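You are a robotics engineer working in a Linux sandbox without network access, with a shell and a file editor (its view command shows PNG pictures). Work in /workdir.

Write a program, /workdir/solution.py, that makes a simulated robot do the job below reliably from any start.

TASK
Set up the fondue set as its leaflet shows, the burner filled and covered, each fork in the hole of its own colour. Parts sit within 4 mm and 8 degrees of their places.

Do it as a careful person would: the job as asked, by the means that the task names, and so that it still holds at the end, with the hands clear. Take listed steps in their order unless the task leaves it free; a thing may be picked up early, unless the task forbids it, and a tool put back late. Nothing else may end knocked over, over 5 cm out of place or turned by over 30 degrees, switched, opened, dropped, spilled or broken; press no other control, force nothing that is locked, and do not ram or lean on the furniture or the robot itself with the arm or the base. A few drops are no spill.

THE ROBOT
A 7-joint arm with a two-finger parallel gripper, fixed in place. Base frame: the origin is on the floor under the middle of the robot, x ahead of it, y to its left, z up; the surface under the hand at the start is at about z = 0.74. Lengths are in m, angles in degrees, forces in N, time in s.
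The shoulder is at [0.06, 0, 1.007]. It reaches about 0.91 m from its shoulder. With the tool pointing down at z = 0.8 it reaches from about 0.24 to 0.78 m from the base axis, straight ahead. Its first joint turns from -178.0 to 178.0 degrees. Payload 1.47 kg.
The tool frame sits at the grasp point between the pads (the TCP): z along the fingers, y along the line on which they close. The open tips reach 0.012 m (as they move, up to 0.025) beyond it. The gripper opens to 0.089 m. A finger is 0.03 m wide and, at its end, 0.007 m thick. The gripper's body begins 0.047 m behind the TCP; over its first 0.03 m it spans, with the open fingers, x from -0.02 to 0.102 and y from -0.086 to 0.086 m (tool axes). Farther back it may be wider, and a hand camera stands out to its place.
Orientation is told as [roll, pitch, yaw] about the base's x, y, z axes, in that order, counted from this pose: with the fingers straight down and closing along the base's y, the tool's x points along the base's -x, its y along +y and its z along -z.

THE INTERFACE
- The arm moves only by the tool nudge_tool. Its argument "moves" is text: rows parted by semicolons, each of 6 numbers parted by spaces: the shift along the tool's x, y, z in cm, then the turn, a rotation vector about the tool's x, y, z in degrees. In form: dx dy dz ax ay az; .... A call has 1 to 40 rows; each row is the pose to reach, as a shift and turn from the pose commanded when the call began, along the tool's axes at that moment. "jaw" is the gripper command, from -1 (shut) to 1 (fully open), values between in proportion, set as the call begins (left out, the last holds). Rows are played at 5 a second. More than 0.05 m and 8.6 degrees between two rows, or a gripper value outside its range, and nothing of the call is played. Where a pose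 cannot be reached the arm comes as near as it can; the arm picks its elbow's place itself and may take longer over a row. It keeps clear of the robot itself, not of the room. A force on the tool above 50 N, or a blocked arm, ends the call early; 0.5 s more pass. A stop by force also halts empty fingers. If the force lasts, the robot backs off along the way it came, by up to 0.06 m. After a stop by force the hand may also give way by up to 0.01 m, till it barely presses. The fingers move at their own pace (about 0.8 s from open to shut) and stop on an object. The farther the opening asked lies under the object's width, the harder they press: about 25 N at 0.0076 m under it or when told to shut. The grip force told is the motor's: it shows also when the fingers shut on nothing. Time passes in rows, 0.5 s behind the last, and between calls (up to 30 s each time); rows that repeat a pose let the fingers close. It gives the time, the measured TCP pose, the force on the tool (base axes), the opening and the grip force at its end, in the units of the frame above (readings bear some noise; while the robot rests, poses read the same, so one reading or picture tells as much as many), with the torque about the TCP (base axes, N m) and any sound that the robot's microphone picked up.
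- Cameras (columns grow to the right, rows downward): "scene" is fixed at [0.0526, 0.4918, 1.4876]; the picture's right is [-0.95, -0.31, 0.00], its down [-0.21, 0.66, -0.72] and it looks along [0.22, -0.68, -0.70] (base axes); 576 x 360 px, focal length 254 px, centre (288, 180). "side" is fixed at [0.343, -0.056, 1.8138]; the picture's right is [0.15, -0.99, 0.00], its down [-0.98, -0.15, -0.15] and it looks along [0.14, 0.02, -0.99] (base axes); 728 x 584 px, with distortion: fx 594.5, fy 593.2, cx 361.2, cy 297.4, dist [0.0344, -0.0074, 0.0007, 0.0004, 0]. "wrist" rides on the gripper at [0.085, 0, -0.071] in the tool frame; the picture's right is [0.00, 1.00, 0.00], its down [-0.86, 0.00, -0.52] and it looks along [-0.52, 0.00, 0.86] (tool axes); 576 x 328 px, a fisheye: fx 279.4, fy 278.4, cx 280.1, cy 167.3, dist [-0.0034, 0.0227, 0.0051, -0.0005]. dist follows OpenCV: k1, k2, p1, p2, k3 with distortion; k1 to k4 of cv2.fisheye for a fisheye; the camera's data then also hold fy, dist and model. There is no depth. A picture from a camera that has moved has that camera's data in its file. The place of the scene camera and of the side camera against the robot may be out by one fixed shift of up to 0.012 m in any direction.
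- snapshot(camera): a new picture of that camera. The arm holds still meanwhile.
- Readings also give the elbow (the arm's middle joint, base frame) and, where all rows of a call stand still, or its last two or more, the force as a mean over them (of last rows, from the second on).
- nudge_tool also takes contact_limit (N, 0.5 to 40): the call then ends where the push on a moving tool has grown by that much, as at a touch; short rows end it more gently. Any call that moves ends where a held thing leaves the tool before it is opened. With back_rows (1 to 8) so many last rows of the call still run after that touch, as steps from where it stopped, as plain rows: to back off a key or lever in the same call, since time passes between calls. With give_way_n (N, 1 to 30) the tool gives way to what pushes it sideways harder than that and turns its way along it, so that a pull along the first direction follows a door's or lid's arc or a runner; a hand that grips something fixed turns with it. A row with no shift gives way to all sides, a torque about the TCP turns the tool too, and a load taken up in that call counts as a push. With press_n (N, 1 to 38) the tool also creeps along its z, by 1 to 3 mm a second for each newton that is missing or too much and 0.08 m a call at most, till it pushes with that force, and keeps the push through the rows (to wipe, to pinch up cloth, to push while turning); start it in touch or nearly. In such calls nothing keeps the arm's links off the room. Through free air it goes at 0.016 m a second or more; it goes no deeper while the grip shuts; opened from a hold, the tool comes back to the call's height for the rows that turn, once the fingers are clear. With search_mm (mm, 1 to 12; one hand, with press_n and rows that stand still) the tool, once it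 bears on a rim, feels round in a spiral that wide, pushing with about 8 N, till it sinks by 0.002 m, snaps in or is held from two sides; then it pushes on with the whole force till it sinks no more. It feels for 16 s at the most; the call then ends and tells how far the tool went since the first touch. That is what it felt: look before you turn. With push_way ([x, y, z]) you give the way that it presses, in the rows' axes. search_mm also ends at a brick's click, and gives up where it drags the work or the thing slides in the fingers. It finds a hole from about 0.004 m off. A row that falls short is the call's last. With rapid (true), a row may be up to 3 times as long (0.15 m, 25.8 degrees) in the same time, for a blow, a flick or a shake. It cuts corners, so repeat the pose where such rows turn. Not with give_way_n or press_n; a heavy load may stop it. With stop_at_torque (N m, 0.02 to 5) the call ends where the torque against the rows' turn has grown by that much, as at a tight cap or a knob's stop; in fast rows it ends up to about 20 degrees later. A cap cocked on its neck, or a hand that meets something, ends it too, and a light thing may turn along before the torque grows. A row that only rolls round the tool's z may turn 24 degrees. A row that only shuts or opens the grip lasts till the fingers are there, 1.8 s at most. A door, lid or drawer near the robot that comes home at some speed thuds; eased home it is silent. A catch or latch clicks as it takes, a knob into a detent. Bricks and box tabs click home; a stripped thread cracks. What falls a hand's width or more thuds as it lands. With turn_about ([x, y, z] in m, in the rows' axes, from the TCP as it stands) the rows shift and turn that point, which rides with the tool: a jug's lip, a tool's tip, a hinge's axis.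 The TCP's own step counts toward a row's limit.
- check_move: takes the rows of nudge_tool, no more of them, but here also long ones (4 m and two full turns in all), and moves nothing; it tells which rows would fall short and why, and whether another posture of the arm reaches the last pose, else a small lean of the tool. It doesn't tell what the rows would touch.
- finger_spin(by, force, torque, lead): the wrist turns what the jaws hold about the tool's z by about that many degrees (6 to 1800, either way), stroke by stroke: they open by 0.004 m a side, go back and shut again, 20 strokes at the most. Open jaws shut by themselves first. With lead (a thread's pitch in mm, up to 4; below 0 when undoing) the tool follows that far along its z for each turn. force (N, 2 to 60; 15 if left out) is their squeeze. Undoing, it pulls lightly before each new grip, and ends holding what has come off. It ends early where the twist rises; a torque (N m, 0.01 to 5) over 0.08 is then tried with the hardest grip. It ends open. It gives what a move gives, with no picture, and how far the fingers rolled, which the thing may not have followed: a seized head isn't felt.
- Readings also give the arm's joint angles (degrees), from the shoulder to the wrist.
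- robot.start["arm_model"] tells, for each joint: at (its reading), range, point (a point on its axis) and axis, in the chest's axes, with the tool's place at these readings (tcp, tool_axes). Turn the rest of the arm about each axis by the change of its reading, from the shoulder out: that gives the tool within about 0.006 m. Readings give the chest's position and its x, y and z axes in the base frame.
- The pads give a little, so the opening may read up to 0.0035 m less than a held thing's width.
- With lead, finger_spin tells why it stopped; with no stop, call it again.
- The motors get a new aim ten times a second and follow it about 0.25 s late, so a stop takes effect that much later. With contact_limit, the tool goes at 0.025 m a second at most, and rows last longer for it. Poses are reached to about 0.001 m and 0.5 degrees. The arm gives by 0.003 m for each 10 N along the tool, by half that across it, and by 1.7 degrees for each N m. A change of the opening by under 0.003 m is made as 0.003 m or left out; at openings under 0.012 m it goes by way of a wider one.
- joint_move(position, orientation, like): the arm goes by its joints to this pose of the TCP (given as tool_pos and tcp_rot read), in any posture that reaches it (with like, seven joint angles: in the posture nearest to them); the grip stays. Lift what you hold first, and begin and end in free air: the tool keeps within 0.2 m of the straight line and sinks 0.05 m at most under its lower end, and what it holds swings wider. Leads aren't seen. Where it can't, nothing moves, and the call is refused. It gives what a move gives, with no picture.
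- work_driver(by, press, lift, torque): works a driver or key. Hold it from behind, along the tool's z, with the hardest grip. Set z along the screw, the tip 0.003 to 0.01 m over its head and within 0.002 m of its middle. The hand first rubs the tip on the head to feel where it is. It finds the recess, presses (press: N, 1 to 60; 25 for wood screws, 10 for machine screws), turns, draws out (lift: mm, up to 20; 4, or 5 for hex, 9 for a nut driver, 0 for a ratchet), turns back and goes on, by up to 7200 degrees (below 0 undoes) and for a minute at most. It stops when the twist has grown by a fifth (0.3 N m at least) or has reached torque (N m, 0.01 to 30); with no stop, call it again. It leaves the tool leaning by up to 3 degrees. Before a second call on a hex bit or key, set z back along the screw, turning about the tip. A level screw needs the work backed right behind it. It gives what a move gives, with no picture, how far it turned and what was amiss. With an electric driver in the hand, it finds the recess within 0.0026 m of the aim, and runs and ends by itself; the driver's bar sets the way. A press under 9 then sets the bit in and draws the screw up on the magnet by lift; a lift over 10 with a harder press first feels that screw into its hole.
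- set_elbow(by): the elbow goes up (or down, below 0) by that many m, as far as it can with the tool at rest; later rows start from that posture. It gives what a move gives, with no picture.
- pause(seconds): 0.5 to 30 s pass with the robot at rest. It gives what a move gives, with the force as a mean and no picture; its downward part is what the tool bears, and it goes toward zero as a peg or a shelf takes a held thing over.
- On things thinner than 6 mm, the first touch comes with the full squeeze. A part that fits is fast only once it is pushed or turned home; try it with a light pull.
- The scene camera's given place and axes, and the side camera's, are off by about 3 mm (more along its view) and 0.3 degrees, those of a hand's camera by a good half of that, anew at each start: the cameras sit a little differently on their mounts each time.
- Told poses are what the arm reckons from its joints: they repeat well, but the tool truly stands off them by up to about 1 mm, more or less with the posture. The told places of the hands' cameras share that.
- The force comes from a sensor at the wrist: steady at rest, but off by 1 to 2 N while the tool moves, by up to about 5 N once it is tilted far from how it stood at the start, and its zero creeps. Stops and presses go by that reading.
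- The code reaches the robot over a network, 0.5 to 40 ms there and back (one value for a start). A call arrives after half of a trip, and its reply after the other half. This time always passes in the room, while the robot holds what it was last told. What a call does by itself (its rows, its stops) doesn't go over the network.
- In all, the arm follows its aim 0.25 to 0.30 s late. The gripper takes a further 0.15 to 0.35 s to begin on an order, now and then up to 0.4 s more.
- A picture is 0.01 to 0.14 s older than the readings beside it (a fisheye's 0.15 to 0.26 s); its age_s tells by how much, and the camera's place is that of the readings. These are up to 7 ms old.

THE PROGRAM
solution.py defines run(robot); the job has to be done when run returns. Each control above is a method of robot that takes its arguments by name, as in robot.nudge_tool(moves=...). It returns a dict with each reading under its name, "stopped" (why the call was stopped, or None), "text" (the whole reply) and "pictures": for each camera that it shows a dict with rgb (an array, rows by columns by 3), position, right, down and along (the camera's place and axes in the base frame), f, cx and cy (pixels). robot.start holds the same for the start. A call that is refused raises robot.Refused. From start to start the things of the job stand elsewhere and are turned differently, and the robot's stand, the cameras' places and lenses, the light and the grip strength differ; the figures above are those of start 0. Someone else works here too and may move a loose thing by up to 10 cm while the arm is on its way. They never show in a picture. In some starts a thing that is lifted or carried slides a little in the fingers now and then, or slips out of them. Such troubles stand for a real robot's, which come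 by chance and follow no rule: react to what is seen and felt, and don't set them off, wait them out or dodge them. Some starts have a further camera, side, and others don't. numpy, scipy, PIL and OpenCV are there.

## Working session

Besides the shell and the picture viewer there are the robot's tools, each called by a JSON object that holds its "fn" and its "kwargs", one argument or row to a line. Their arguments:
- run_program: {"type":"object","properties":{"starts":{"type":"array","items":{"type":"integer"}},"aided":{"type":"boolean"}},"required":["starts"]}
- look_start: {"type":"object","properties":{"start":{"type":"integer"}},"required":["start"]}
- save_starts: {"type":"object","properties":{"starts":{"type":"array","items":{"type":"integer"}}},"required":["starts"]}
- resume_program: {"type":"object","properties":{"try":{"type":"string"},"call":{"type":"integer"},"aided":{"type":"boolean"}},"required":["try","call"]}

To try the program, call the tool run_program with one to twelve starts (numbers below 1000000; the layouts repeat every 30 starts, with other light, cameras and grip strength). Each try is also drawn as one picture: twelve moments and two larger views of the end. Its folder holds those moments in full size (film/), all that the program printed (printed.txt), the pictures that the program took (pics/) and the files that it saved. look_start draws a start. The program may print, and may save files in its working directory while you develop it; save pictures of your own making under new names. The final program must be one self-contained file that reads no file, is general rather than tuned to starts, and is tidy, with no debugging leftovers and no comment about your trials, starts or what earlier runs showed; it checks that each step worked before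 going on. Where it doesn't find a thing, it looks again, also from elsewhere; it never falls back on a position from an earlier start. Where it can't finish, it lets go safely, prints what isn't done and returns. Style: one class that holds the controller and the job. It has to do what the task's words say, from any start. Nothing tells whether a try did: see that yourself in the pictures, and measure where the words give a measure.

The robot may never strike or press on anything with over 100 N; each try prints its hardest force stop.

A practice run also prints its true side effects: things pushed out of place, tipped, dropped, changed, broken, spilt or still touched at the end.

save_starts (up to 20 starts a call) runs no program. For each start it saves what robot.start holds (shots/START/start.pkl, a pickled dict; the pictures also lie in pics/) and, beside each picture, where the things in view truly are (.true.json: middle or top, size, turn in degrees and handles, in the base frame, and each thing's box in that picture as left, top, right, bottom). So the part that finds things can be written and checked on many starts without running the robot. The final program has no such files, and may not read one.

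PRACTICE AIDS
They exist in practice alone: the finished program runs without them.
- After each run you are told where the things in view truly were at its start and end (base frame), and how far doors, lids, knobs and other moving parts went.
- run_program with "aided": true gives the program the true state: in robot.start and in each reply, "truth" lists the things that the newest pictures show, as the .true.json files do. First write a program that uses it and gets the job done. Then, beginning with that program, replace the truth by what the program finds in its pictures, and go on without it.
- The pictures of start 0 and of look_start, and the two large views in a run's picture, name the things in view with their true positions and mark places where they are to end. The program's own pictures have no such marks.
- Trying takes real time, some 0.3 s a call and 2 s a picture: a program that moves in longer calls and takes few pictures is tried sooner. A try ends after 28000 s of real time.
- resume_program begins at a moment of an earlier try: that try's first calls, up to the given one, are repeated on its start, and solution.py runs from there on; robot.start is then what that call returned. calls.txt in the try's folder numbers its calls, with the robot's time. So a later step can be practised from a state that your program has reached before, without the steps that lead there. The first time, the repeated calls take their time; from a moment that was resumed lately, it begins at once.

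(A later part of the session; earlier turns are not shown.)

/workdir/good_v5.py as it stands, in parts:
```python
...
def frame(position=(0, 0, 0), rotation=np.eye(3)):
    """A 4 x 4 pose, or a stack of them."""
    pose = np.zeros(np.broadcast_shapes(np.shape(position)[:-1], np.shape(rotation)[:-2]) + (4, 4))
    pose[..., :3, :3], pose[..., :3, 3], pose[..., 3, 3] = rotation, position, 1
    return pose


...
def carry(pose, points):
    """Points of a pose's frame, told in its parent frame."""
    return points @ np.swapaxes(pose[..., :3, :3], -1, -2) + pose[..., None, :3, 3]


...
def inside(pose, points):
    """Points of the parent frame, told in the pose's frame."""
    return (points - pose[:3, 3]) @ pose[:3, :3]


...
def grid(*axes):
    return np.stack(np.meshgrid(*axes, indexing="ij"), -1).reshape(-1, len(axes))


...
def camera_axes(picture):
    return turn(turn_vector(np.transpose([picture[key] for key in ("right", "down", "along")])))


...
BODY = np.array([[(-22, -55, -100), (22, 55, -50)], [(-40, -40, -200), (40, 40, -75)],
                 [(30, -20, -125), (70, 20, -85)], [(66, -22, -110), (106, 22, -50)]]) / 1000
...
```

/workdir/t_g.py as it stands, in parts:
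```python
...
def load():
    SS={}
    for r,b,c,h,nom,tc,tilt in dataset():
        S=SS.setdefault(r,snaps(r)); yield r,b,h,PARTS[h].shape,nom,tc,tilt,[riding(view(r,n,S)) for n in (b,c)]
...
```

{"fn": "run_program", "kwargs": {
  "starts": [116,117,118,119,120,121]
}}

```text
start 116: the program ran to its end; ended at 752 s after 438 calls; force stops 0; side effects: none; picture: runs/044_start116/film.png
truly, at the start (base frame, m): burner cup middle [0.487, -0.14, 0.764], turned -90.0 degrees; fuel gel insert middle [0.628, -0.159, 0.767], turned 69.0 degrees; brass burner collar middle [0.668, -0.296, 0.764], turned -133.0 degrees; snuffer middle [0.447, -0.293, 0.764], turned -65.0 degrees; iron leg middle [0.48, 0.275, 0.805], turned -90.0 degrees; iron leg middle [0.48, 0.225, 0.805], turned -90.0 degrees; iron leg middle [0.48, 0.175, 0.805], turned -90.0 degrees; iron pot ring middle [0.59, 0.21, 0.758], turned -90.0 degrees; fondue pot middle [0.596, 0.367, 0.785], turned 173.0 degrees; fork ring middle [0.704, 0.12, 0.765], turned -90.0 degrees; red fondue fork middle [0.73, -0.17, 0.821], turned -90.0 degrees; yellow fondue fork middle [0.68, -0.215, 0.821], turned -90.0 degrees; green fondue fork middle [0.68, -0.125, 0.821], turned -90.0 degrees; blue fondue fork middle [0.73, -0.215, 0.821], turned -90.0 degrees; white fondue fork middle [0.68, -0.17, 0.821], turned -90.0 degrees; purple fondue fork middle [0.73, -0.125, 0.821], turned -90.0 degrees
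truly, at the end (base frame, m): burner cup middle [0.55, 0.01, 0.773], turned -75.0 degrees; fuel gel insert middle [0.549, 0.009, 0.78], turned 129.0 degrees; brass burner collar middle [0.551, 0.01, 0.79], turned -103.0 degrees; snuffer middle [0.55, 0.01, 0.809], turned -20.0 degrees; iron leg middle [0.515, 0.071, 0.812], turned -120.0 degrees; iron leg middle [0.515, -0.051, 0.812], turned -135.0 degrees; iron leg middle [0.62, 0.009, 0.812], turned -120.0 degrees; iron pot ring middle [0.561, 0.01, 0.857], turned -90.0 degrees; fondue pot middle [0.551, 0.01, 0.889], turned 90.0 degrees; fork ring middle [0.551, 0.009, 0.929], turned -90.0 degrees; red fondue fork middle [0.551, -0.029, 0.934], turned -90.0 degrees; yellow fondue fork middle [0.585, -0.01, 0.934], turned -90.0 degrees; green fondue fork middle [0.585, 0.028, 0.934], turned -90.0 degrees; blue fondue fork middle [0.55, 0.048, 0.934], turned -89.0 degrees; white fondue fork middle [0.517, 0.029, 0.934], turned -89.0 degrees; purple fondue fork middle [0.517, -0.011, 0.934], turned -90.0 degrees
The fondue set is set up.

start 117: the program ran to its end; ended at 743 s after 432 calls; force stops 0; side effects: none; picture: runs/044_start117/film.png
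truly, at the start (base frame, m): burner cup middle [0.487, -0.04, 0.764], turned -90.0 degrees; fuel gel insert middle [0.489, -0.2, 0.767], turned 75.0 degrees; brass burner collar middle [0.589, -0.049, 0.764], turned 5.0 degrees; snuffer middle [0.672, -0.22, 0.764], turned -74.0 degrees; iron leg middle [0.48, 0.375, 0.805], turned -90.0 degrees; iron leg middle [0.48, 0.325, 0.805], turned -90.0 degrees; iron leg middle [0.48, 0.275, 0.805], turned -90.0 degrees; iron pot ring middle [0.59, 0.31, 0.758], turned -90.0 degrees; fondue pot middle [0.654, 0.457, 0.785], turned -179.0 degrees; fork ring middle [0.704, 0.22, 0.765], turned -90.0 degrees; red fondue fork middle [0.73, -0.07, 0.821], turned -90.0 degrees; yellow fondue fork middle [0.68, -0.115, 0.821], turned -90.0 degrees; green fondue fork middle [0.68, -0.025, 0.821], turned -90.0 degrees; blue fondue fork middle [0.73, -0.115, 0.821], turned -90.0 degrees; white fondue fork middle [0.68, -0.07, 0.821], turned -90.0 degrees; purple fondue fork middle [0.73, -0.025, 0.821], turned -90.0 degrees
truly, at the end (base frame, m): burner cup middle [0.55, 0.11, 0.773], turned -90.0 degrees; fuel gel insert middle [0.551, 0.11, 0.78], turned 105.0 degrees; brass burner collar middle [0.55, 0.11, 0.79], turned -10.0 degrees; snuffer middle [0.55, 0.11, 0.809], turned -44.0 degrees; iron leg middle [0.515, 0.171, 0.812], turned -120.0 degrees; iron leg middle [0.515, 0.049, 0.812], turned -135.0 degrees; iron leg middle [0.62, 0.11, 0.812], turned -120.0 degrees; iron pot ring middle [0.56, 0.11, 0.857], turned -90.0 degrees; fondue pot middle [0.55, 0.11, 0.889], turned 90.0 degrees; fork ring middle [0.551, 0.111, 0.929], turned -90.0 degrees; red fondue fork middle [0.551, 0.071, 0.934], turned -90.0 degrees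; yellow fondue fork middle [0.584, 0.091, 0.934], turned -90.0 degrees; green fondue fork middle [0.584, 0.13, 0.934], turned -90.0 degrees; blue fondue fork middle [0.55, 0.149, 0.934], turned -90.0 degrees; white fondue fork middle [0.516, 0.13, 0.934], turned -90.0 degrees; purple fondue fork middle [0.516, 0.09, 0.934], turned -89.0 degrees
The fondue set is set up.

start 118: the program ran to its end; ended at 890 s after 528 calls; force stops 0; side effects: none; picture: runs/044_start118/film.png
truly, at the start (base frame, m): burner cup middle [0.58, 0.052, 0.764], turned 166.0 degrees; fuel gel insert middle [0.586, -0.105, 0.767], turned 16.0 degrees; brass burner collar middle [0.749, 0.152, 0.764], turned -169.0 degrees; snuffer middle [0.753, -0.066, 0.764], turned 24.0 degrees; iron leg middle [0.48, 0.475, 0.805], turned -90.0 degrees; iron leg middle [0.48, 0.425, 0.805], turned -90.0 degrees; iron leg middle [0.48, 0.375, 0.805], turned -90.0 degrees; iron pot ring middle [0.59, 0.41, 0.758], turned -90.0 degrees; fondue pot middle [0.702, 0.488, 0.785], turned -90.0 degrees; fork ring middle [0.704, 0.32, 0.765], turned -90.0 degrees; red fondue fork middle [0.73, 0.03, 0.821], turned -90.0 degrees; yellow fondue fork middle [0.68, -0.015, 0.821], turned -90.0 degrees; green fondue fork middle [0.68, 0.075, 0.821], turned -90.0 degrees; blue fondue fork middle [0.73, -0.015, 0.821], turned -90.0 degrees; white fondue fork middle [0.68, 0.03, 0.821], turned -90.0 degrees; purple fondue fork middle [0.73, 0.075, 0.821], turned -90.0 degrees
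truly, at the end (base frame, m): burner cup middle [0.55, 0.21, 0.773], turned 138.0 degrees; fuel gel insert middle [0.551, 0.21, 0.78], turned 32.0 degrees; brass burner collar middle [0.55, 0.21, 0.79], turned 175.0 degrees; snuffer middle [0.55, 0.209, 0.809], turned 56.0 degrees; iron leg middle [0.515, 0.271, 0.812], turned -120.0 degrees; iron leg middle [0.515, 0.149, 0.812], turned -135.0 degrees; iron leg middle [0.62, 0.21, 0.812], turned -135.0 degrees; iron pot ring middle [0.561, 0.211, 0.857], turned -90.0 degrees; fondue pot middle [0.552, 0.21, 0.889], turned -91.0 degrees; fork ring middle [0.551, 0.211, 0.929], turned -90.0 degrees; red fondue fork middle [0.551, 0.171, 0.934], turned -90.0 degrees; yellow fondue fork middle [0.584, 0.191, 0.934], turned -90.0 degrees; green fondue fork middle [0.584, 0.231, 0.934], turned -90.0 degrees; blue fondue fork middle [0.551, 0.25, 0.934], turned -90.0 degrees; white fondue fork middle [0.517, 0.23, 0.934], turned -89.0 degrees; purple fondue fork middle [0.516, 0.192, 0.934], turned -90.0 degrees
snuffer: the fingers met something
snuffer: the fingers met something
snuffer: the fingers met something
snuffer: the fingers met something
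The fondue set is set up.

start 119: the program ran to its end; ended at 730 s after 437 calls; force stops 0; side effects: none; picture: runs/044_start119/film.png
truly, at the start (base frame, m): burner cup middle [0.744, -0.245, 0.764], turned 178.0 degrees; fuel gel insert middle [0.521, -0.211, 0.767], turned -87.0 degrees; brass burner collar middle [0.595, -0.253, 0.764], turned 70.0 degrees; snuffer middle [0.458, -0.2, 0.764], turned 103.0 degrees; iron leg middle [0.48, 0.325, 0.805], turned -90.0 degrees; iron leg middle [0.48, 0.275, 0.805], turned -90.0 degrees; iron leg middle [0.48, 0.225, 0.805], turned -90.0 degrees; iron pot ring middle [0.59, 0.26, 0.758], turned -90.0 degrees; fondue pot middle [0.702, 0.338, 0.785], turned -90.0 degrees; fork ring middle [0.704, 0.17, 0.765], turned -90.0 degrees; red fondue fork middle [0.73, -0.12, 0.821], turned -90.0 degrees; yellow fondue fork middle [0.68, -0.165, 0.821], turned -90.0 degrees; green fondue fork middle [0.68, -0.075, 0.821], turned -90.0 degrees; blue fondue fork middle [0.73, -0.165, 0.821], turned -90.0 degrees; white fondue fork middle [0.68, -0.12, 0.821], turned -90.0 degrees; purple fondue fork middle [0.73, -0.075, 0.821], turned -90.0 degrees
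truly, at the end (base frame, m): burner cup middle [0.549, 0.06, 0.773], turned 178.0 degrees; fuel gel insert middle [0.55, 0.06, 0.78], turned -57.0 degrees; brass burner collar middle [0.549, 0.061, 0.79], turned 100.0 degrees; snuffer middle [0.55, 0.06, 0.809], turned 133.0 degrees; iron leg middle [0.514, 0.121, 0.812], turned -120.0 degrees; iron leg middle [0.515, -0.001, 0.812], turned -136.0 degrees; iron leg middle [0.62, 0.06, 0.812], turned -105.0 degrees; iron pot ring middle [0.56, 0.06, 0.857], turned -90.0 degrees; fondue pot middle [0.551, 0.06, 0.889], turned -90.0 degrees; fork ring middle [0.551, 0.06, 0.929], turned -89.0 degrees; red fondue fork middle [0.551, 0.021, 0.934], turned -90.0 degrees; yellow fondue fork middle [0.585, 0.04, 0.934], turned -90.0 degrees; green fondue fork middle [0.583, 0.08, 0.934], turned -89.0 degrees; blue fondue fork middle [0.55, 0.099, 0.934], turned -90.0 degrees; white fondue fork middle [0.517, 0.079, 0.934], turned -89.0 degrees; purple fondue fork middle [0.518, 0.04, 0.934], turned -90.0 degrees
The fondue set is set up.

start 120: the program ran to its end; ended at 731 s after 437 calls; force stops 0; side effects: none; picture: runs/044_start120/film.png
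truly, at the start (base frame, m): burner cup middle [0.488, -0.315, 0.764], turned 2.0 degrees; fuel gel insert middle [0.565, -0.322, 0.767], turned 10.0 degrees; brass burner collar middle [0.643, -0.298, 0.764], turned 68.0 degrees; snuffer middle [0.448, -0.141, 0.764], turned -27.0 degrees; iron leg middle [0.48, 0.275, 0.805], turned -90.0 degrees; iron leg middle [0.48, 0.225, 0.805], turned -90.0 degrees; iron leg middle [0.48, 0.175, 0.805], turned -90.0 degrees; iron pot ring middle [0.59, 0.21, 0.758], turned -90.0 degrees; fondue pot middle [0.711, 0.366, 0.785], turned -172.0 degrees; fork ring middle [0.704, 0.12, 0.765], turned -90.0 degrees; red fondue fork middle [0.73, -0.17, 0.821], turned -90.0 degrees; yellow fondue fork middle [0.68, -0.215, 0.821], turned -90.0 degrees; green fondue fork middle [0.68, -0.125, 0.821], turned -90.0 degrees; blue fondue fork middle [0.73, -0.215, 0.821], turned -90.0 degrees; white fondue fork middle [0.68, -0.17, 0.821], turned -90.0 degrees; purple fondue fork middle [0.73, -0.125, 0.821], turned -90.0 degrees
truly, at the end (base frame, m): burner cup middle [0.55, 0.011, 0.773], turned 47.0 degrees; fuel gel insert middle [0.55, 0.01, 0.78], turned 39.0 degrees; brass burner collar middle [0.55, 0.011, 0.79], turned 99.0 degrees; snuffer middle [0.55, 0.011, 0.809], turned 3.0 degrees; iron leg middle [0.515, 0.071, 0.812], turned -120.0 degrees; iron leg middle [0.515, -0.051, 0.812], turned -135.0 degrees; iron leg middle [0.62, 0.011, 0.812], turned -105.0 degrees; iron pot ring middle [0.561, 0.01, 0.857], turned -90.0 degrees; fondue pot middle [0.551, 0.01, 0.889], turned -90.0 degrees; fork ring middle [0.551, 0.01, 0.929], turned -89.0 degrees; red fondue fork middle [0.551, -0.028, 0.934], turned -90.0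 degrees; yellow fondue fork middle [0.585, -0.01, 0.934], turned -90.0 degrees; green fondue fork middle [0.584, 0.03, 0.934], turned -90.0 degrees; blue fondue fork middle [0.55, 0.049, 0.934], turned -90.0 degrees; white fondue fork middle [0.517, 0.03, 0.934], turned -90.0 degrees; purple fondue fork middle [0.517, -0.01, 0.934], turned -90.0 degrees
The fondue set is set up.

start 121: the program ran to its end; ended at 739 s after 441 calls; force stops 0; side effects: none; picture: runs/044_start121/film.png
truly, at the start (base frame, m): burner cup middle [0.756, 0.077, 0.764], turned 165.0 degrees; fuel gel insert middle [0.745, -0.209, 0.767], turned 137.0 degrees; brass burner collar middle [0.487, -0.095, 0.764], turned 89.0 degrees; snuffer middle [0.623, -0.184, 0.764], turned -84.0 degrees; iron leg middle [0.48, 0.375, 0.805], turned -90.0 degrees; iron leg middle [0.48, 0.325, 0.805], turned -90.0 degrees; iron leg middle [0.48, 0.275, 0.805], turned -90.0 degrees; iron pot ring middle [0.59, 0.31, 0.758], turned -90.0 degrees; fondue pot middle [0.706, 0.487, 0.782], turned 27.0 degrees; fork ring middle [0.704, 0.22, 0.765], turned -90.0 degrees; red fondue fork middle [0.73, -0.07, 0.821], turned -90.0 degrees; yellow fondue fork middle [0.68, -0.115, 0.821], turned -90.0 degrees; green fondue fork middle [0.68, -0.025, 0.821], turned -90.0 degrees; blue fondue fork middle [0.73, -0.115, 0.821], turned -90.0 degrees; white fondue fork middle [0.68, -0.07, 0.821], turned -90.0 degrees; purple fondue fork middle [0.73, -0.025, 0.821], turned -90.0 degrees
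truly, at the end (base frame, m): burner cup middle [0.55, 0.11, 0.773], turned 165.0 degrees; fuel gel insert middle [0.549, 0.109, 0.78], turned 168.0 degrees; brass burner collar middle [0.55, 0.11, 0.79], turned 119.0 degrees; snuffer middle [0.549, 0.11, 0.809], turned -84.0 degrees; iron leg middle [0.515, 0.171, 0.812], turned -120.0 degrees; iron leg middle [0.515, 0.049, 0.812], turned -135.0 degrees; iron leg middle [0.62, 0.11, 0.812], turned -135.0 degrees; iron pot ring middle [0.56, 0.11, 0.857], turned -90.0 degrees; fondue pot middle [0.551, 0.11, 0.889], turned -88.0 degrees; fork ring middle [0.551, 0.11, 0.929], turned -89.0 degrees; red fondue fork middle [0.551, 0.071, 0.934], turned -90.0 degrees; yellow fondue fork middle [0.585, 0.091, 0.934], turned -90.0 degrees; green fondue fork middle [0.584, 0.129, 0.934], turned -89.0 degrees; blue fondue fork middle [0.55, 0.149, 0.934], turned -89.0 degrees; white fondue fork middle [0.516, 0.129, 0.934], turned -90.0 degrees; purple fondue fork middle [0.517, 0.089, 0.934], turned -89.0 degrees
The fondue set is set up.
```

```bash
cd /workdir; ls runs/044_start118; ls runs/044_start118/pics | grep png | sed -n 20,50p | tr '\n' ' '; sed -n 100,215p runs/044_start118/calls.txt | awk '{printf "%s:%s:%s ", $1,$2,substr($4,1,1)}'; cat runs/044_start118/pics/$(ls runs/044_start118/pics | grep json | sed -n 30p) | head -c 700
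```

```text
calls.txt
film
film.png
pics
printed.txt
solution.py
084_wrist.png 088_wrist.png 099_wrist.png 109_wrist.png 114_wrist.png 117_wrist.png 126_wrist.png 137_wrist.png 142_wrist.png 146_wrist.png 154_wrist.png 157_wrist.png 160_wrist.png 164_wrist.png 167_wrist.png 170_wrist.png 178_wrist.png 182_wrist.png 185_wrist.png 188_wrist.png 192_wrist.png 195_wrist.png 203_wrist.png 206_wrist.png 209_wrist.png 213_wrist.png 216_wrist.png 219_wrist.png 227_wrist.png 230_wrist.png 233_wrist.png 100:177.8:n 101:179.5:n 102:180.7:n 103:181.7:n 104:184.2:n 105:185.1:n 106:185.2:s 107:186.6:n 108:187.8:n 109:193.7:n 110:194.5:n 111:196.0:n 112:197.4:n 113:198.5:n 114:199.5:n 115:199.5:s 116:202.0:n 117:206.1:n 118:206.9:n 119:207.8:n 120:207.8:s 121:210.0:n 122:210.9:n 123:210.9:s 124:211.9:n 125:215.2:n 126:216.3:n 127:218.1:n 128:221.2:n 129:222.2:n 130:222.2:s 131:227.6:n 132:228.6:n 133:228.6:s 134:231.5:n 135:232.5:n 136:232.5:s 137:237.1:n 138:238.1:n 139:238.1:s 140:244.1:n 141:245.0:n 142:245.0:s 143:247.2:n 144:248.2:n 145:248.2:s 146:249.1:n 147:252.2:n 148:253.4:n 149:255.1:n 150:258.2:n 151:259.2:n 152:259.2:s 153:264.7:n 154:265.6:n 155:265.6:s 156:268.6:n 157:269.5:n 158:269.6:s 159:274.2:n 160:275.1:n 161:275.1:s 162:281.5:n 163:282.5:n 164:282.5:s 165:284.4:n 166:285.4:n 167:285.4:s 168:286.5:n 169:289.6:n 170:290.7:n 171:292.4:n 172:295.6:n 173:296.5:n 174:296.5:s 175:301.9:n 176:302.8:n 177:302.8:s 178:305.8:n 179:306.8:n 180:306.8:s 181:311.4:n 182:312.4:n 183:312.4:s 184:318.9:n 185:319.8:n 186:319.8:s 187:321.8:n 188:322.8:n 189:322.8:s 190:323.8:n 191:327.0:n 192:328.1:n 193:329.9:n 194:333.0:n 195:333.9:n 196:333.9:s 197:339.6:n 198:340.6:n 199:340.6:s 200:343.6:n 201:344.5:n 202:344.6:s 203:349.2:n 204:350.1:n 205:350.1:s 206:355.4:n 207:356.4:n 208:356.4:s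 209:358.6:n 210:359.5:n 211:359.5:s 212:360.5:n 213:365.3:n 214:367.0:n 215:368.2:n {"position": [0.8064, -0.0587, 1.0392], "right": [0.0006, -0.9997, 0.0207], "down": [-0.9337, 0.0069, 0.358], "along": [-0.3581, -0.0196, -0.9334], "f": 279.4, "cx": 280.1, "cy": 167.3, "fy": 278.4, "dist": [-0.0034, 0.0227, 0.0051, -0.0005], "model": "fisheye", "age_s": 0.203}
```

```bash
cd /workdir; python - <<'E'
import cv2,numpy as np,json
ns=[114,117,126,137,142,146,154,160,167,170,178,195,216,219,227]
ims=[]
for n in ns:
    im=cv2.imread(f'runs/044_start118/pics/{n:03d}_wrist.png'); d=json.load(open(f'runs/044_start118/pics/{n:03d}_wrist.json'))
    cv2.putText(im,f'{n} {d["position"]}',(5,18),0,0.55,(0,0,255),2); ims.append(im)
cv2.imwrite('v/m.png',np.vstack([np.hstack(ims[i:i+3]) for i in range(0,15,3)]))
E
```

```text
(no output)
```

View /workdir/v/m.png

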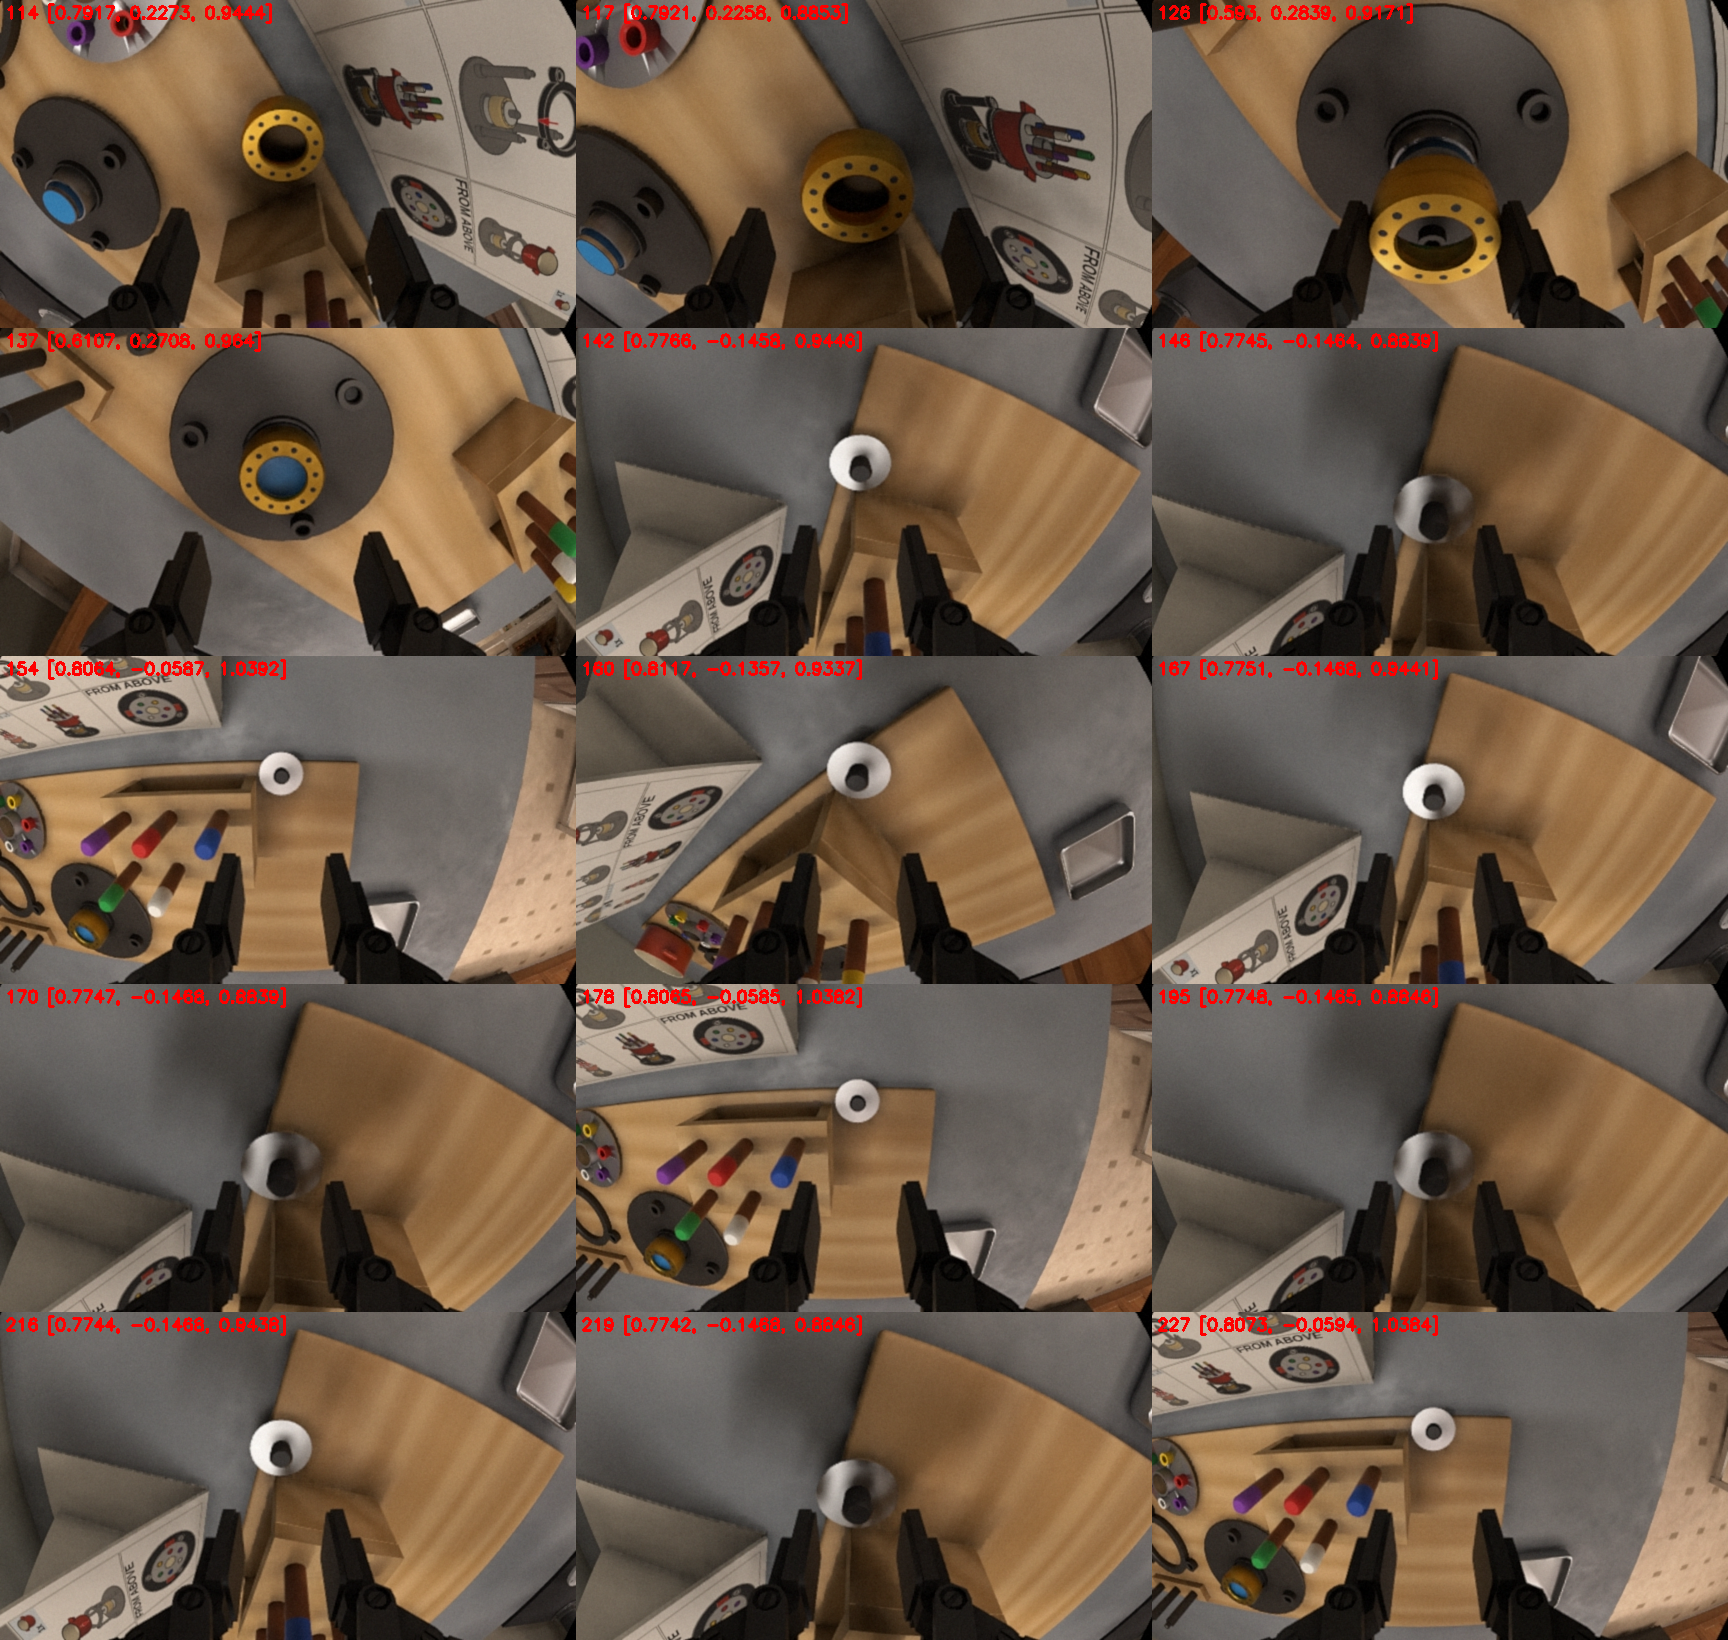

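```bash
cd /workdir; cat > solution.py <<'E'
import numpy as np
from scipy.spatial.transform import Rotation
def run(robot):
    r=robot.start; print({k:r[k] for k in ('tool_pos','tcp_rot','width','ft_force','wrist_torque','joint angles')})
    r=robot.pause(seconds=1); print(r['ft_force'],r['wrist_torque'])
    R=Rotation.from_euler('xyz',r['tcp_rot'],degrees=True).as_matrix()@np.diag([-1.,1,-1])
    d=R.T@np.array([0,0,-1.])
    rows='; '.join('%.4f %.4f %.4f 0 0 0'%tuple(d*0.12*i) for i in range(1,39))
    r=robot.nudge_tool(moves=rows,contact_limit=4); print({k:r[k] for k in ('tool_pos','tcp_rot','ft_force','wrist_torque','stopped')})
    r=robot.pause(seconds=1); print(r['ft_force'],r['wrist_torque'])
    for c in ('scene','wrist','side'):
        try: robot.snapshot(camera=c)
        except Exception as e: print(c,e)
E
```

```text
(no output)
```

{"fn": "resume_program", "kwargs": {
  "try": "044_start118",
  "call": 146
}}

```text
start 118: the program ran to its end; ended at 255 s after 6 calls; force stops 0; side effects: fd fork blue is still touched; picture: runs/045_start118/film.png
truly, at the start (base frame, m): burner cup middle [0.58, 0.052, 0.764], turned 166.0 degrees; fuel gel insert middle [0.586, -0.105, 0.767], turned 16.0 degrees; brass burner collar middle [0.749, 0.152, 0.764], turned -169.0 degrees; snuffer middle [0.753, -0.066, 0.764], turned 24.0 degrees; iron leg middle [0.48, 0.475, 0.805], turned -90.0 degrees; iron leg middle [0.48, 0.425, 0.805], turned -90.0 degrees; iron leg middle [0.48, 0.375, 0.805], turned -90.0 degrees; iron pot ring middle [0.59, 0.41, 0.758], turned -90.0 degrees; fondue pot middle [0.702, 0.488, 0.785], turned -90.0 degrees; fork ring middle [0.704, 0.32, 0.765], turned -90.0 degrees; red fondue fork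 middle [0.73, 0.03, 0.821], turned -90.0 degrees; yellow fondue fork middle [0.68, -0.015, 0.821], turned -90.0 degrees; green fondue fork middle [0.68, 0.075, 0.821], turned -90.0 degrees; blue fondue fork middle [0.73, -0.015, 0.821], turned -90.0 degrees; white fondue fork middle [0.68, 0.03, 0.821], turned -90.0 degrees; purple fondue fork middle [0.73, 0.075, 0.821], turned -90.0 degrees
truly, at the end (base frame, m): fuel gel insert middle [0.551, 0.21, 0.78], turned 31.0 degrees; brass burner collar middle [0.549, 0.21, 0.79], turned 175.0 degrees; snuffer middle [0.753, -0.066, 0.764], turned 24.0 degrees; iron leg middle [0.48, 0.475, 0.805], turned -90.0 degrees; iron leg middle [0.48, 0.425, 0.805], turned -90.0 degrees; iron leg middle [0.48, 0.375, 0.805], turned -90.0 degrees; iron pot ring middle [0.59, 0.41, 0.758], turned -90.0 degrees; fondue pot middle [0.702, 0.488, 0.785], turned -90.0 degrees; fork ring middle [0.704, 0.32, 0.765], turned -90.0 degrees; red fondue fork middle [0.73, 0.03, 0.821], turned -90.0 degrees; yellow fondue fork middle [0.68, -0.015, 0.821], turned -90.0 degrees; green fondue fork middle [0.68, 0.075, 0.821], turned -90.0 degrees; blue fondue fork middle [0.73, -0.015, 0.821], turned -90.0 degrees; white fondue fork middle [0.68, 0.03, 0.821], turned -90.0 degrees; purple fondue fork middle [0.73, 0.075, 0.821], turned -90.0 degrees; scrap tray middle [0.53, -0.215, 0.751], turned -90.0 degrees
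{'tool_pos': [0.7523, -0.0645, 0.8129], 'tcp_rot': [0.0, 0.0, 104.9], 'width': 0.036, 'ft_force': [-0.2, 0.0, 0.1], 'wrist_torque': [-0.01, -0.02, 0.01], 'joint angles': [-10.6, 57.2, 10.1, 56.4, -9.2, 67.2, 73.6]}
[-0.2, -0.3, 0.3] [0.03, -0.02, 0.01]
{'tool_pos': [0.7528, -0.0643, 0.8051], 'tcp_rot': [-0.2, -0.3, 105.0], 'ft_force': [-0.5, -0.1, 1.0], 'wrist_torque': [0.04, -0.03, 0.01], 'stopped': "stopped in row 11: the force on the tool changed by as much as was asked; the commanded pose now lies on the row's line, as far along as the tool got"}
[-0.2, -0.2, 1.0] [0.05, -0.01, 0.01]
```

```bash
cd /workdir; cp good_v5.py solution.py; ls runs/045_start118/pics runs/045_start118/film; python - <<'E'
import cv2,glob
for f in sorted(glob.glob('runs/045_start118/pics/*.png'))[-3:]: print(f,cv2.imread(f).shape)
E
```

```text
runs/045_start118/film:
00_0s.png
01_20s.png
02_32s.png
03_78s.png
04_95s.png
05_116s.png
06_131s.png
07_156s.png
08_178s.png
09_210s.png
10_237s.png
11_255s.png

runs/045_start118/pics:
177_scene.json
177_scene.png
178_wrist.json
178_wrist.png
179_side.json
179_side.png
runs/045_start118/pics/177_scene.png (360, 576, 3)
runs/045_start118/pics/178_wrist.png (328, 576, 3)
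runs/045_start118/pics/179_side.png (584, 728, 3)
```

View /workdir/runs/045_start118/film.png

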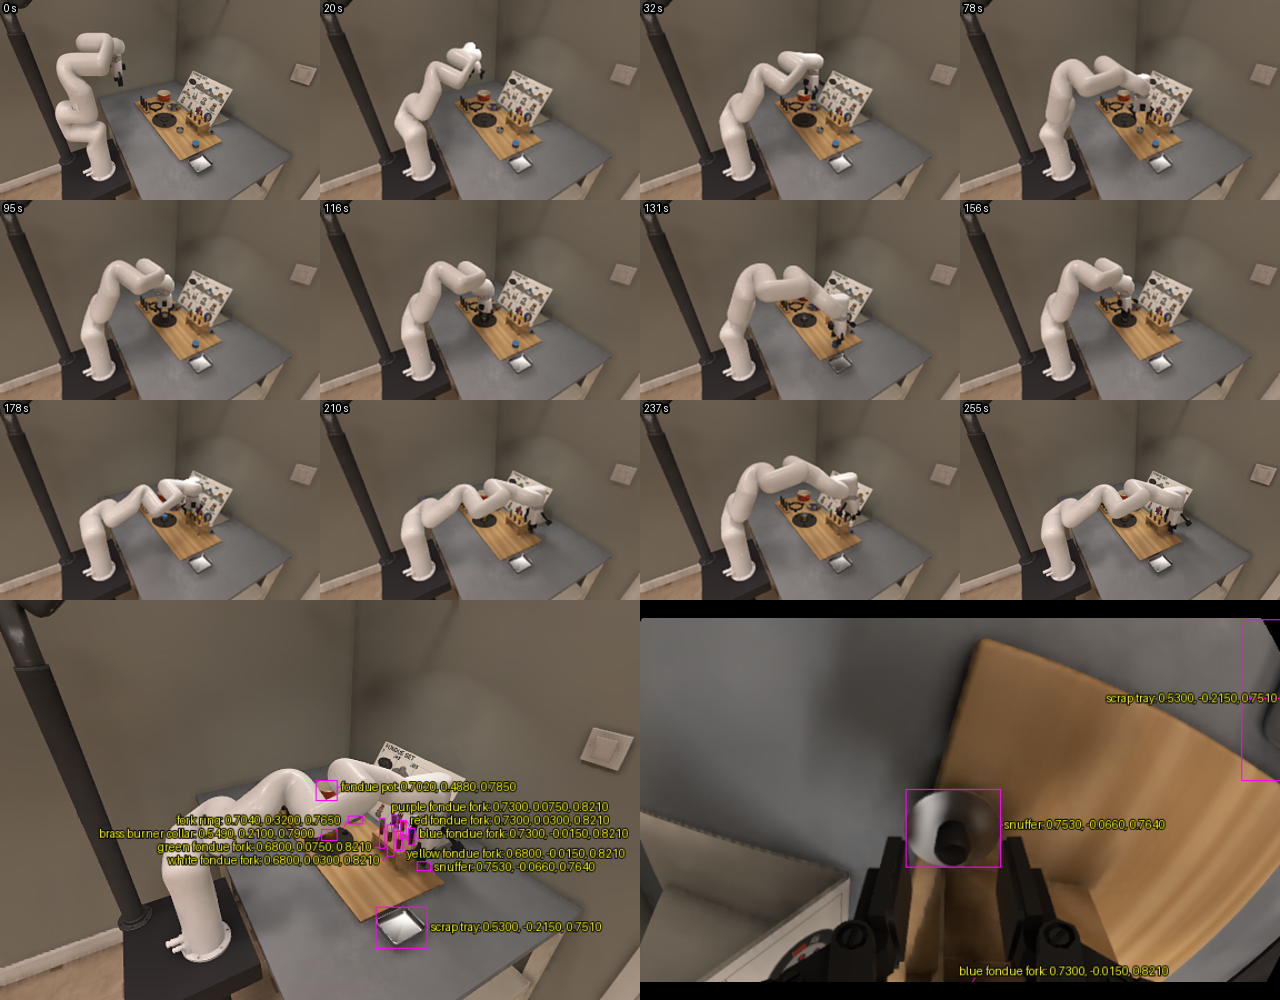

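```bash
cd /workdir; cat > solution.py <<'E'
import numpy as np, pickle
from scipy.spatial.transform import Rotation
DOWN=np.diag([-1.,1,-1])
def run(robot):
    c=robot.start['pictures']['scene']; eye=np.array(c['position']); al=np.array(c['along']); print(eye,al)
    out=[]
    p=eye+0.33*al-np.array([0,0,.1])
    base=np.degrees(np.arctan2(al[1],al[0]))
    for yaw in (0,90,180,270):
        R=Rotation.from_euler('z',base+yaw,degrees=True).as_matrix()
        tilt=Rotation.from_rotvec(np.array(c['right'])*np.radians(-25)).as_matrix()
        for T in (tilt,np.eye(3)):
            try:
                r=robot.joint_move(position=p.tolist(),orientation=Rotation.from_matrix(T@R).as_euler('xyz',degrees=True).tolist())
            except robot.Refused as e: print(yaw,str(e)[:150]); continue
            robot.pause(seconds=1)
            s=robot.snapshot(camera='scene')['pictures']['scene']; out.append((r['tool_pos'],r['tcp_rot'],r['width'],s)); print(yaw,r['tool_pos'],r['tcp_rot'],r['stopped']); break
    pickle.dump(out,open('hand.pkl','wb'))
E
```

```text
(no output)
```

{"fn": "resume_program", "kwargs": {
  "try": "044_start118",
  "call": 1
}}

```text
start 118: the program crashed; ended at 3 s after 0 calls; force stops 0; side effects: none; picture: runs/046_start118/film.png
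truly, at the start (base frame, m): burner cup middle [0.58, 0.052, 0.764], turned 166.0 degrees; fuel gel insert middle [0.586, -0.105, 0.767], turned 16.0 degrees; brass burner collar middle [0.749, 0.152, 0.764], turned -169.0 degrees; snuffer middle [0.753, -0.066, 0.764], turned 24.0 degrees; iron leg middle [0.48, 0.475, 0.805], turned -90.0 degrees; iron leg middle [0.48, 0.425, 0.805], turned -90.0 degrees; iron leg middle [0.48, 0.375, 0.805], turned -90.0 degrees; iron pot ring middle [0.59, 0.41, 0.758], turned -90.0 degrees; fondue pot middle [0.702, 0.488, 0.785], turned -90.0 degrees; fork ring middle [0.704, 0.32, 0.765], turned -90.0 degrees; red fondue fork middle [0.73, 0.03, 0.821], turned -90.0 degrees; yellow fondue fork middle [0.68, -0.015, 0.821], turned -90.0 degrees; green fondue fork middle [0.68, 0.075, 0.821], turned -90.0 degrees; blue fondue fork middle [0.73, -0.015, 0.821], turned -90.0 degrees; white fondue fork middle [0.68, 0.03, 0.821], turned -90.0 degrees; purple fondue fork middle [0.73, 0.075, 0.821], turned -90.0 degrees
truly, at the end (base frame, m): burner cup middle [0.58, 0.052, 0.764], turned 166.0 degrees; fuel gel insert middle [0.586, -0.105, 0.767], turned 16.0 degrees; brass burner collar middle [0.749, 0.152, 0.764], turned -169.0 degrees; snuffer middle [0.753, -0.066, 0.764], turned 24.0 degrees; iron leg middle [0.48, 0.475, 0.805], turned -90.0 degrees; iron leg middle [0.48, 0.425, 0.805], turned -90.0 degrees; iron leg middle [0.48, 0.375, 0.805], turned -90.0 degrees; iron pot ring middle [0.59, 0.41, 0.758], turned -90.0 degrees; fondue pot middle [0.702, 0.488, 0.785], turned -90.0 degrees; fork ring middle [0.704, 0.32, 0.765], turned -90.0 degrees; red fondue fork middle [0.73, 0.03, 0.821], turned -90.0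 degrees; yellow fondue fork middle [0.68, -0.015, 0.821], turned -90.0 degrees; green fondue fork middle [0.68, 0.075, 0.821], turned -90.0 degrees; blue fondue fork middle [0.73, -0.015, 0.821], turned -90.0 degrees; white fondue fork middle [0.68, 0.03, 0.821], turned -90.0 degrees; purple fondue fork middle [0.73, 0.075, 0.821], turned -90.0 degrees
Traceback (most recent call last):
  File "solution.py", line 5, in run
    c=robot.start['pictures']['scene']; eye=np.array(c['position']); al=np.array(c['along']); print(eye,al)
      ~~~~~~~~~~~~~~~~~~~~~~~^^^^^^^^^
KeyError: 'scene'
```

```bash
cd /workdir; sed -i "s/c=robot.start\['pictures'\]\['scene'\]/c=robot.snapshot(camera='scene')['pictures']['scene']/" solution.py
```

```text
(no output)
```

{"fn": "resume_program", "kwargs": {
  "try": "044_start118",
  "call": 1
}}

```text
start 118: the program ran to its end; ended at 23 s after 13 calls; force stops 0; side effects: none; picture: runs/047_start118/film.png
truly, at the start (base frame, m): burner cup middle [0.58, 0.052, 0.764], turned 166.0 degrees; fuel gel insert middle [0.586, -0.105, 0.767], turned 16.0 degrees; brass burner collar middle [0.749, 0.152, 0.764], turned -169.0 degrees; snuffer middle [0.753, -0.066, 0.764], turned 24.0 degrees; iron leg middle [0.48, 0.475, 0.805], turned -90.0 degrees; iron leg middle [0.48, 0.425, 0.805], turned -90.0 degrees; iron leg middle [0.48, 0.375, 0.805], turned -90.0 degrees; iron pot ring middle [0.59, 0.41, 0.758], turned -90.0 degrees; fondue pot middle [0.702, 0.488, 0.785], turned -90.0 degrees; fork ring middle [0.704, 0.32, 0.765], turned -90.0 degrees; red fondue fork middle [0.73, 0.03, 0.821], turned -90.0 degrees; yellow fondue fork middle [0.68, -0.015, 0.821], turned -90.0 degrees; green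 fondue fork middle [0.68, 0.075, 0.821], turned -90.0 degrees; blue fondue fork middle [0.73, -0.015, 0.821], turned -90.0 degrees; white fondue fork middle [0.68, 0.03, 0.821], turned -90.0 degrees; purple fondue fork middle [0.73, 0.075, 0.821], turned -90.0 degrees
truly, at the end (base frame, m): burner cup middle [0.58, 0.052, 0.764], turned 166.0 degrees; fuel gel insert middle [0.586, -0.105, 0.767], turned 16.0 degrees; brass burner collar middle [0.749, 0.152, 0.764], turned -169.0 degrees; snuffer middle [0.753, -0.066, 0.764], turned 24.0 degrees; iron leg middle [0.48, 0.475, 0.805], turned -90.0 degrees; iron leg middle [0.48, 0.425, 0.805], turned -90.0 degrees; iron leg middle [0.48, 0.375, 0.805], turned -90.0 degrees; iron pot ring middle [0.59, 0.41, 0.758], turned -90.0 degrees; fondue pot middle [0.702, 0.488, 0.785], turned -90.0 degrees; fork ring middle [0.704, 0.32, 0.765], turned -90.0 degrees; red fondue fork middle [0.73, 0.03, 0.821], turned -90.0 degrees; yellow fondue fork middle [0.68, -0.015, 0.821], turned -90.0 degrees; green fondue fork middle [0.68, 0.075, 0.821], turned -90.0 degrees; blue fondue fork middle [0.73, -0.015, 0.821], turned -90.0 degrees; white fondue fork middle [0.68, 0.03, 0.821], turned -90.0 degrees; purple fondue fork middle [0.73, 0.075, 0.821], turned -90.0 degrees
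[ 0.055  -0.6409  1.4899] [ 0.4136  0.7611 -0.4996]
0 [0.1927, -0.3893, 1.2246] [-0.1, 24.9, 61.6] None
90 [0.1913, -0.39, 1.2246] [25.1, 0.0, 151.6] None
180 [0.1916, -0.3897, 1.2247] [0.3, -24.9, -118.5] None
270 [0.1917, -0.3899, 1.2246] [-24.7, 0.0, -28.6] None
```

```bash
cd /workdir; cp good_v5.py solution.py; export OMP_NUM_THREADS=1; cat > t_hand.py <<'E'
from lib import *
out=pickle.load(open(glob.glob('runs/047_start118/**/hand.pkl',recursive=True)[0],'rb')); ims=[]
for pos,rot,w,s in out:
    T=frame(pos,Rotation.from_euler('xyz',rot,degrees=True).as_matrix()@DOWN); Cm=frame(s['position'],camera_axes(s)); k=3
    im=cv2.resize(np.ascontiguousarray(s['rgb'][:,:,::-1]),None,fx=k,fy=k,interpolation=cv2.INTER_CUBIC)
    def pr(P):
        q=inside(Cm,carry(T,P)); return ((q[:,:2]/q[:,2:]*s['f']+[s['cx'],s['cy']]+.5)*k).astype(int)
    for b in BODY:
        c=grid(*b.T); p=pr(c)
        for i in range(8):
            for j in range(i):
                if (c[i]!=c[j]).sum()==1: cv2.line(im,tuple(p[i]),tuple(p[j]),(0,255,0),1)
    cv2.circle(im,tuple(pr(np.array([[-.0535,.0093,-.082]]))[0]),4,(0,0,255),-1)
    x,y=pr(np.array([[0,0,-.08]]))[0]; ims.append(im[max(y-380,0):max(y-380,0)+720,x-350:x+350])
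cv2.imwrite('v/m.png',np.vstack([np.hstack(ims[:2]),np.hstack(ims[2:])]))
E
python t_hand.py
```

```text
(no output)
```

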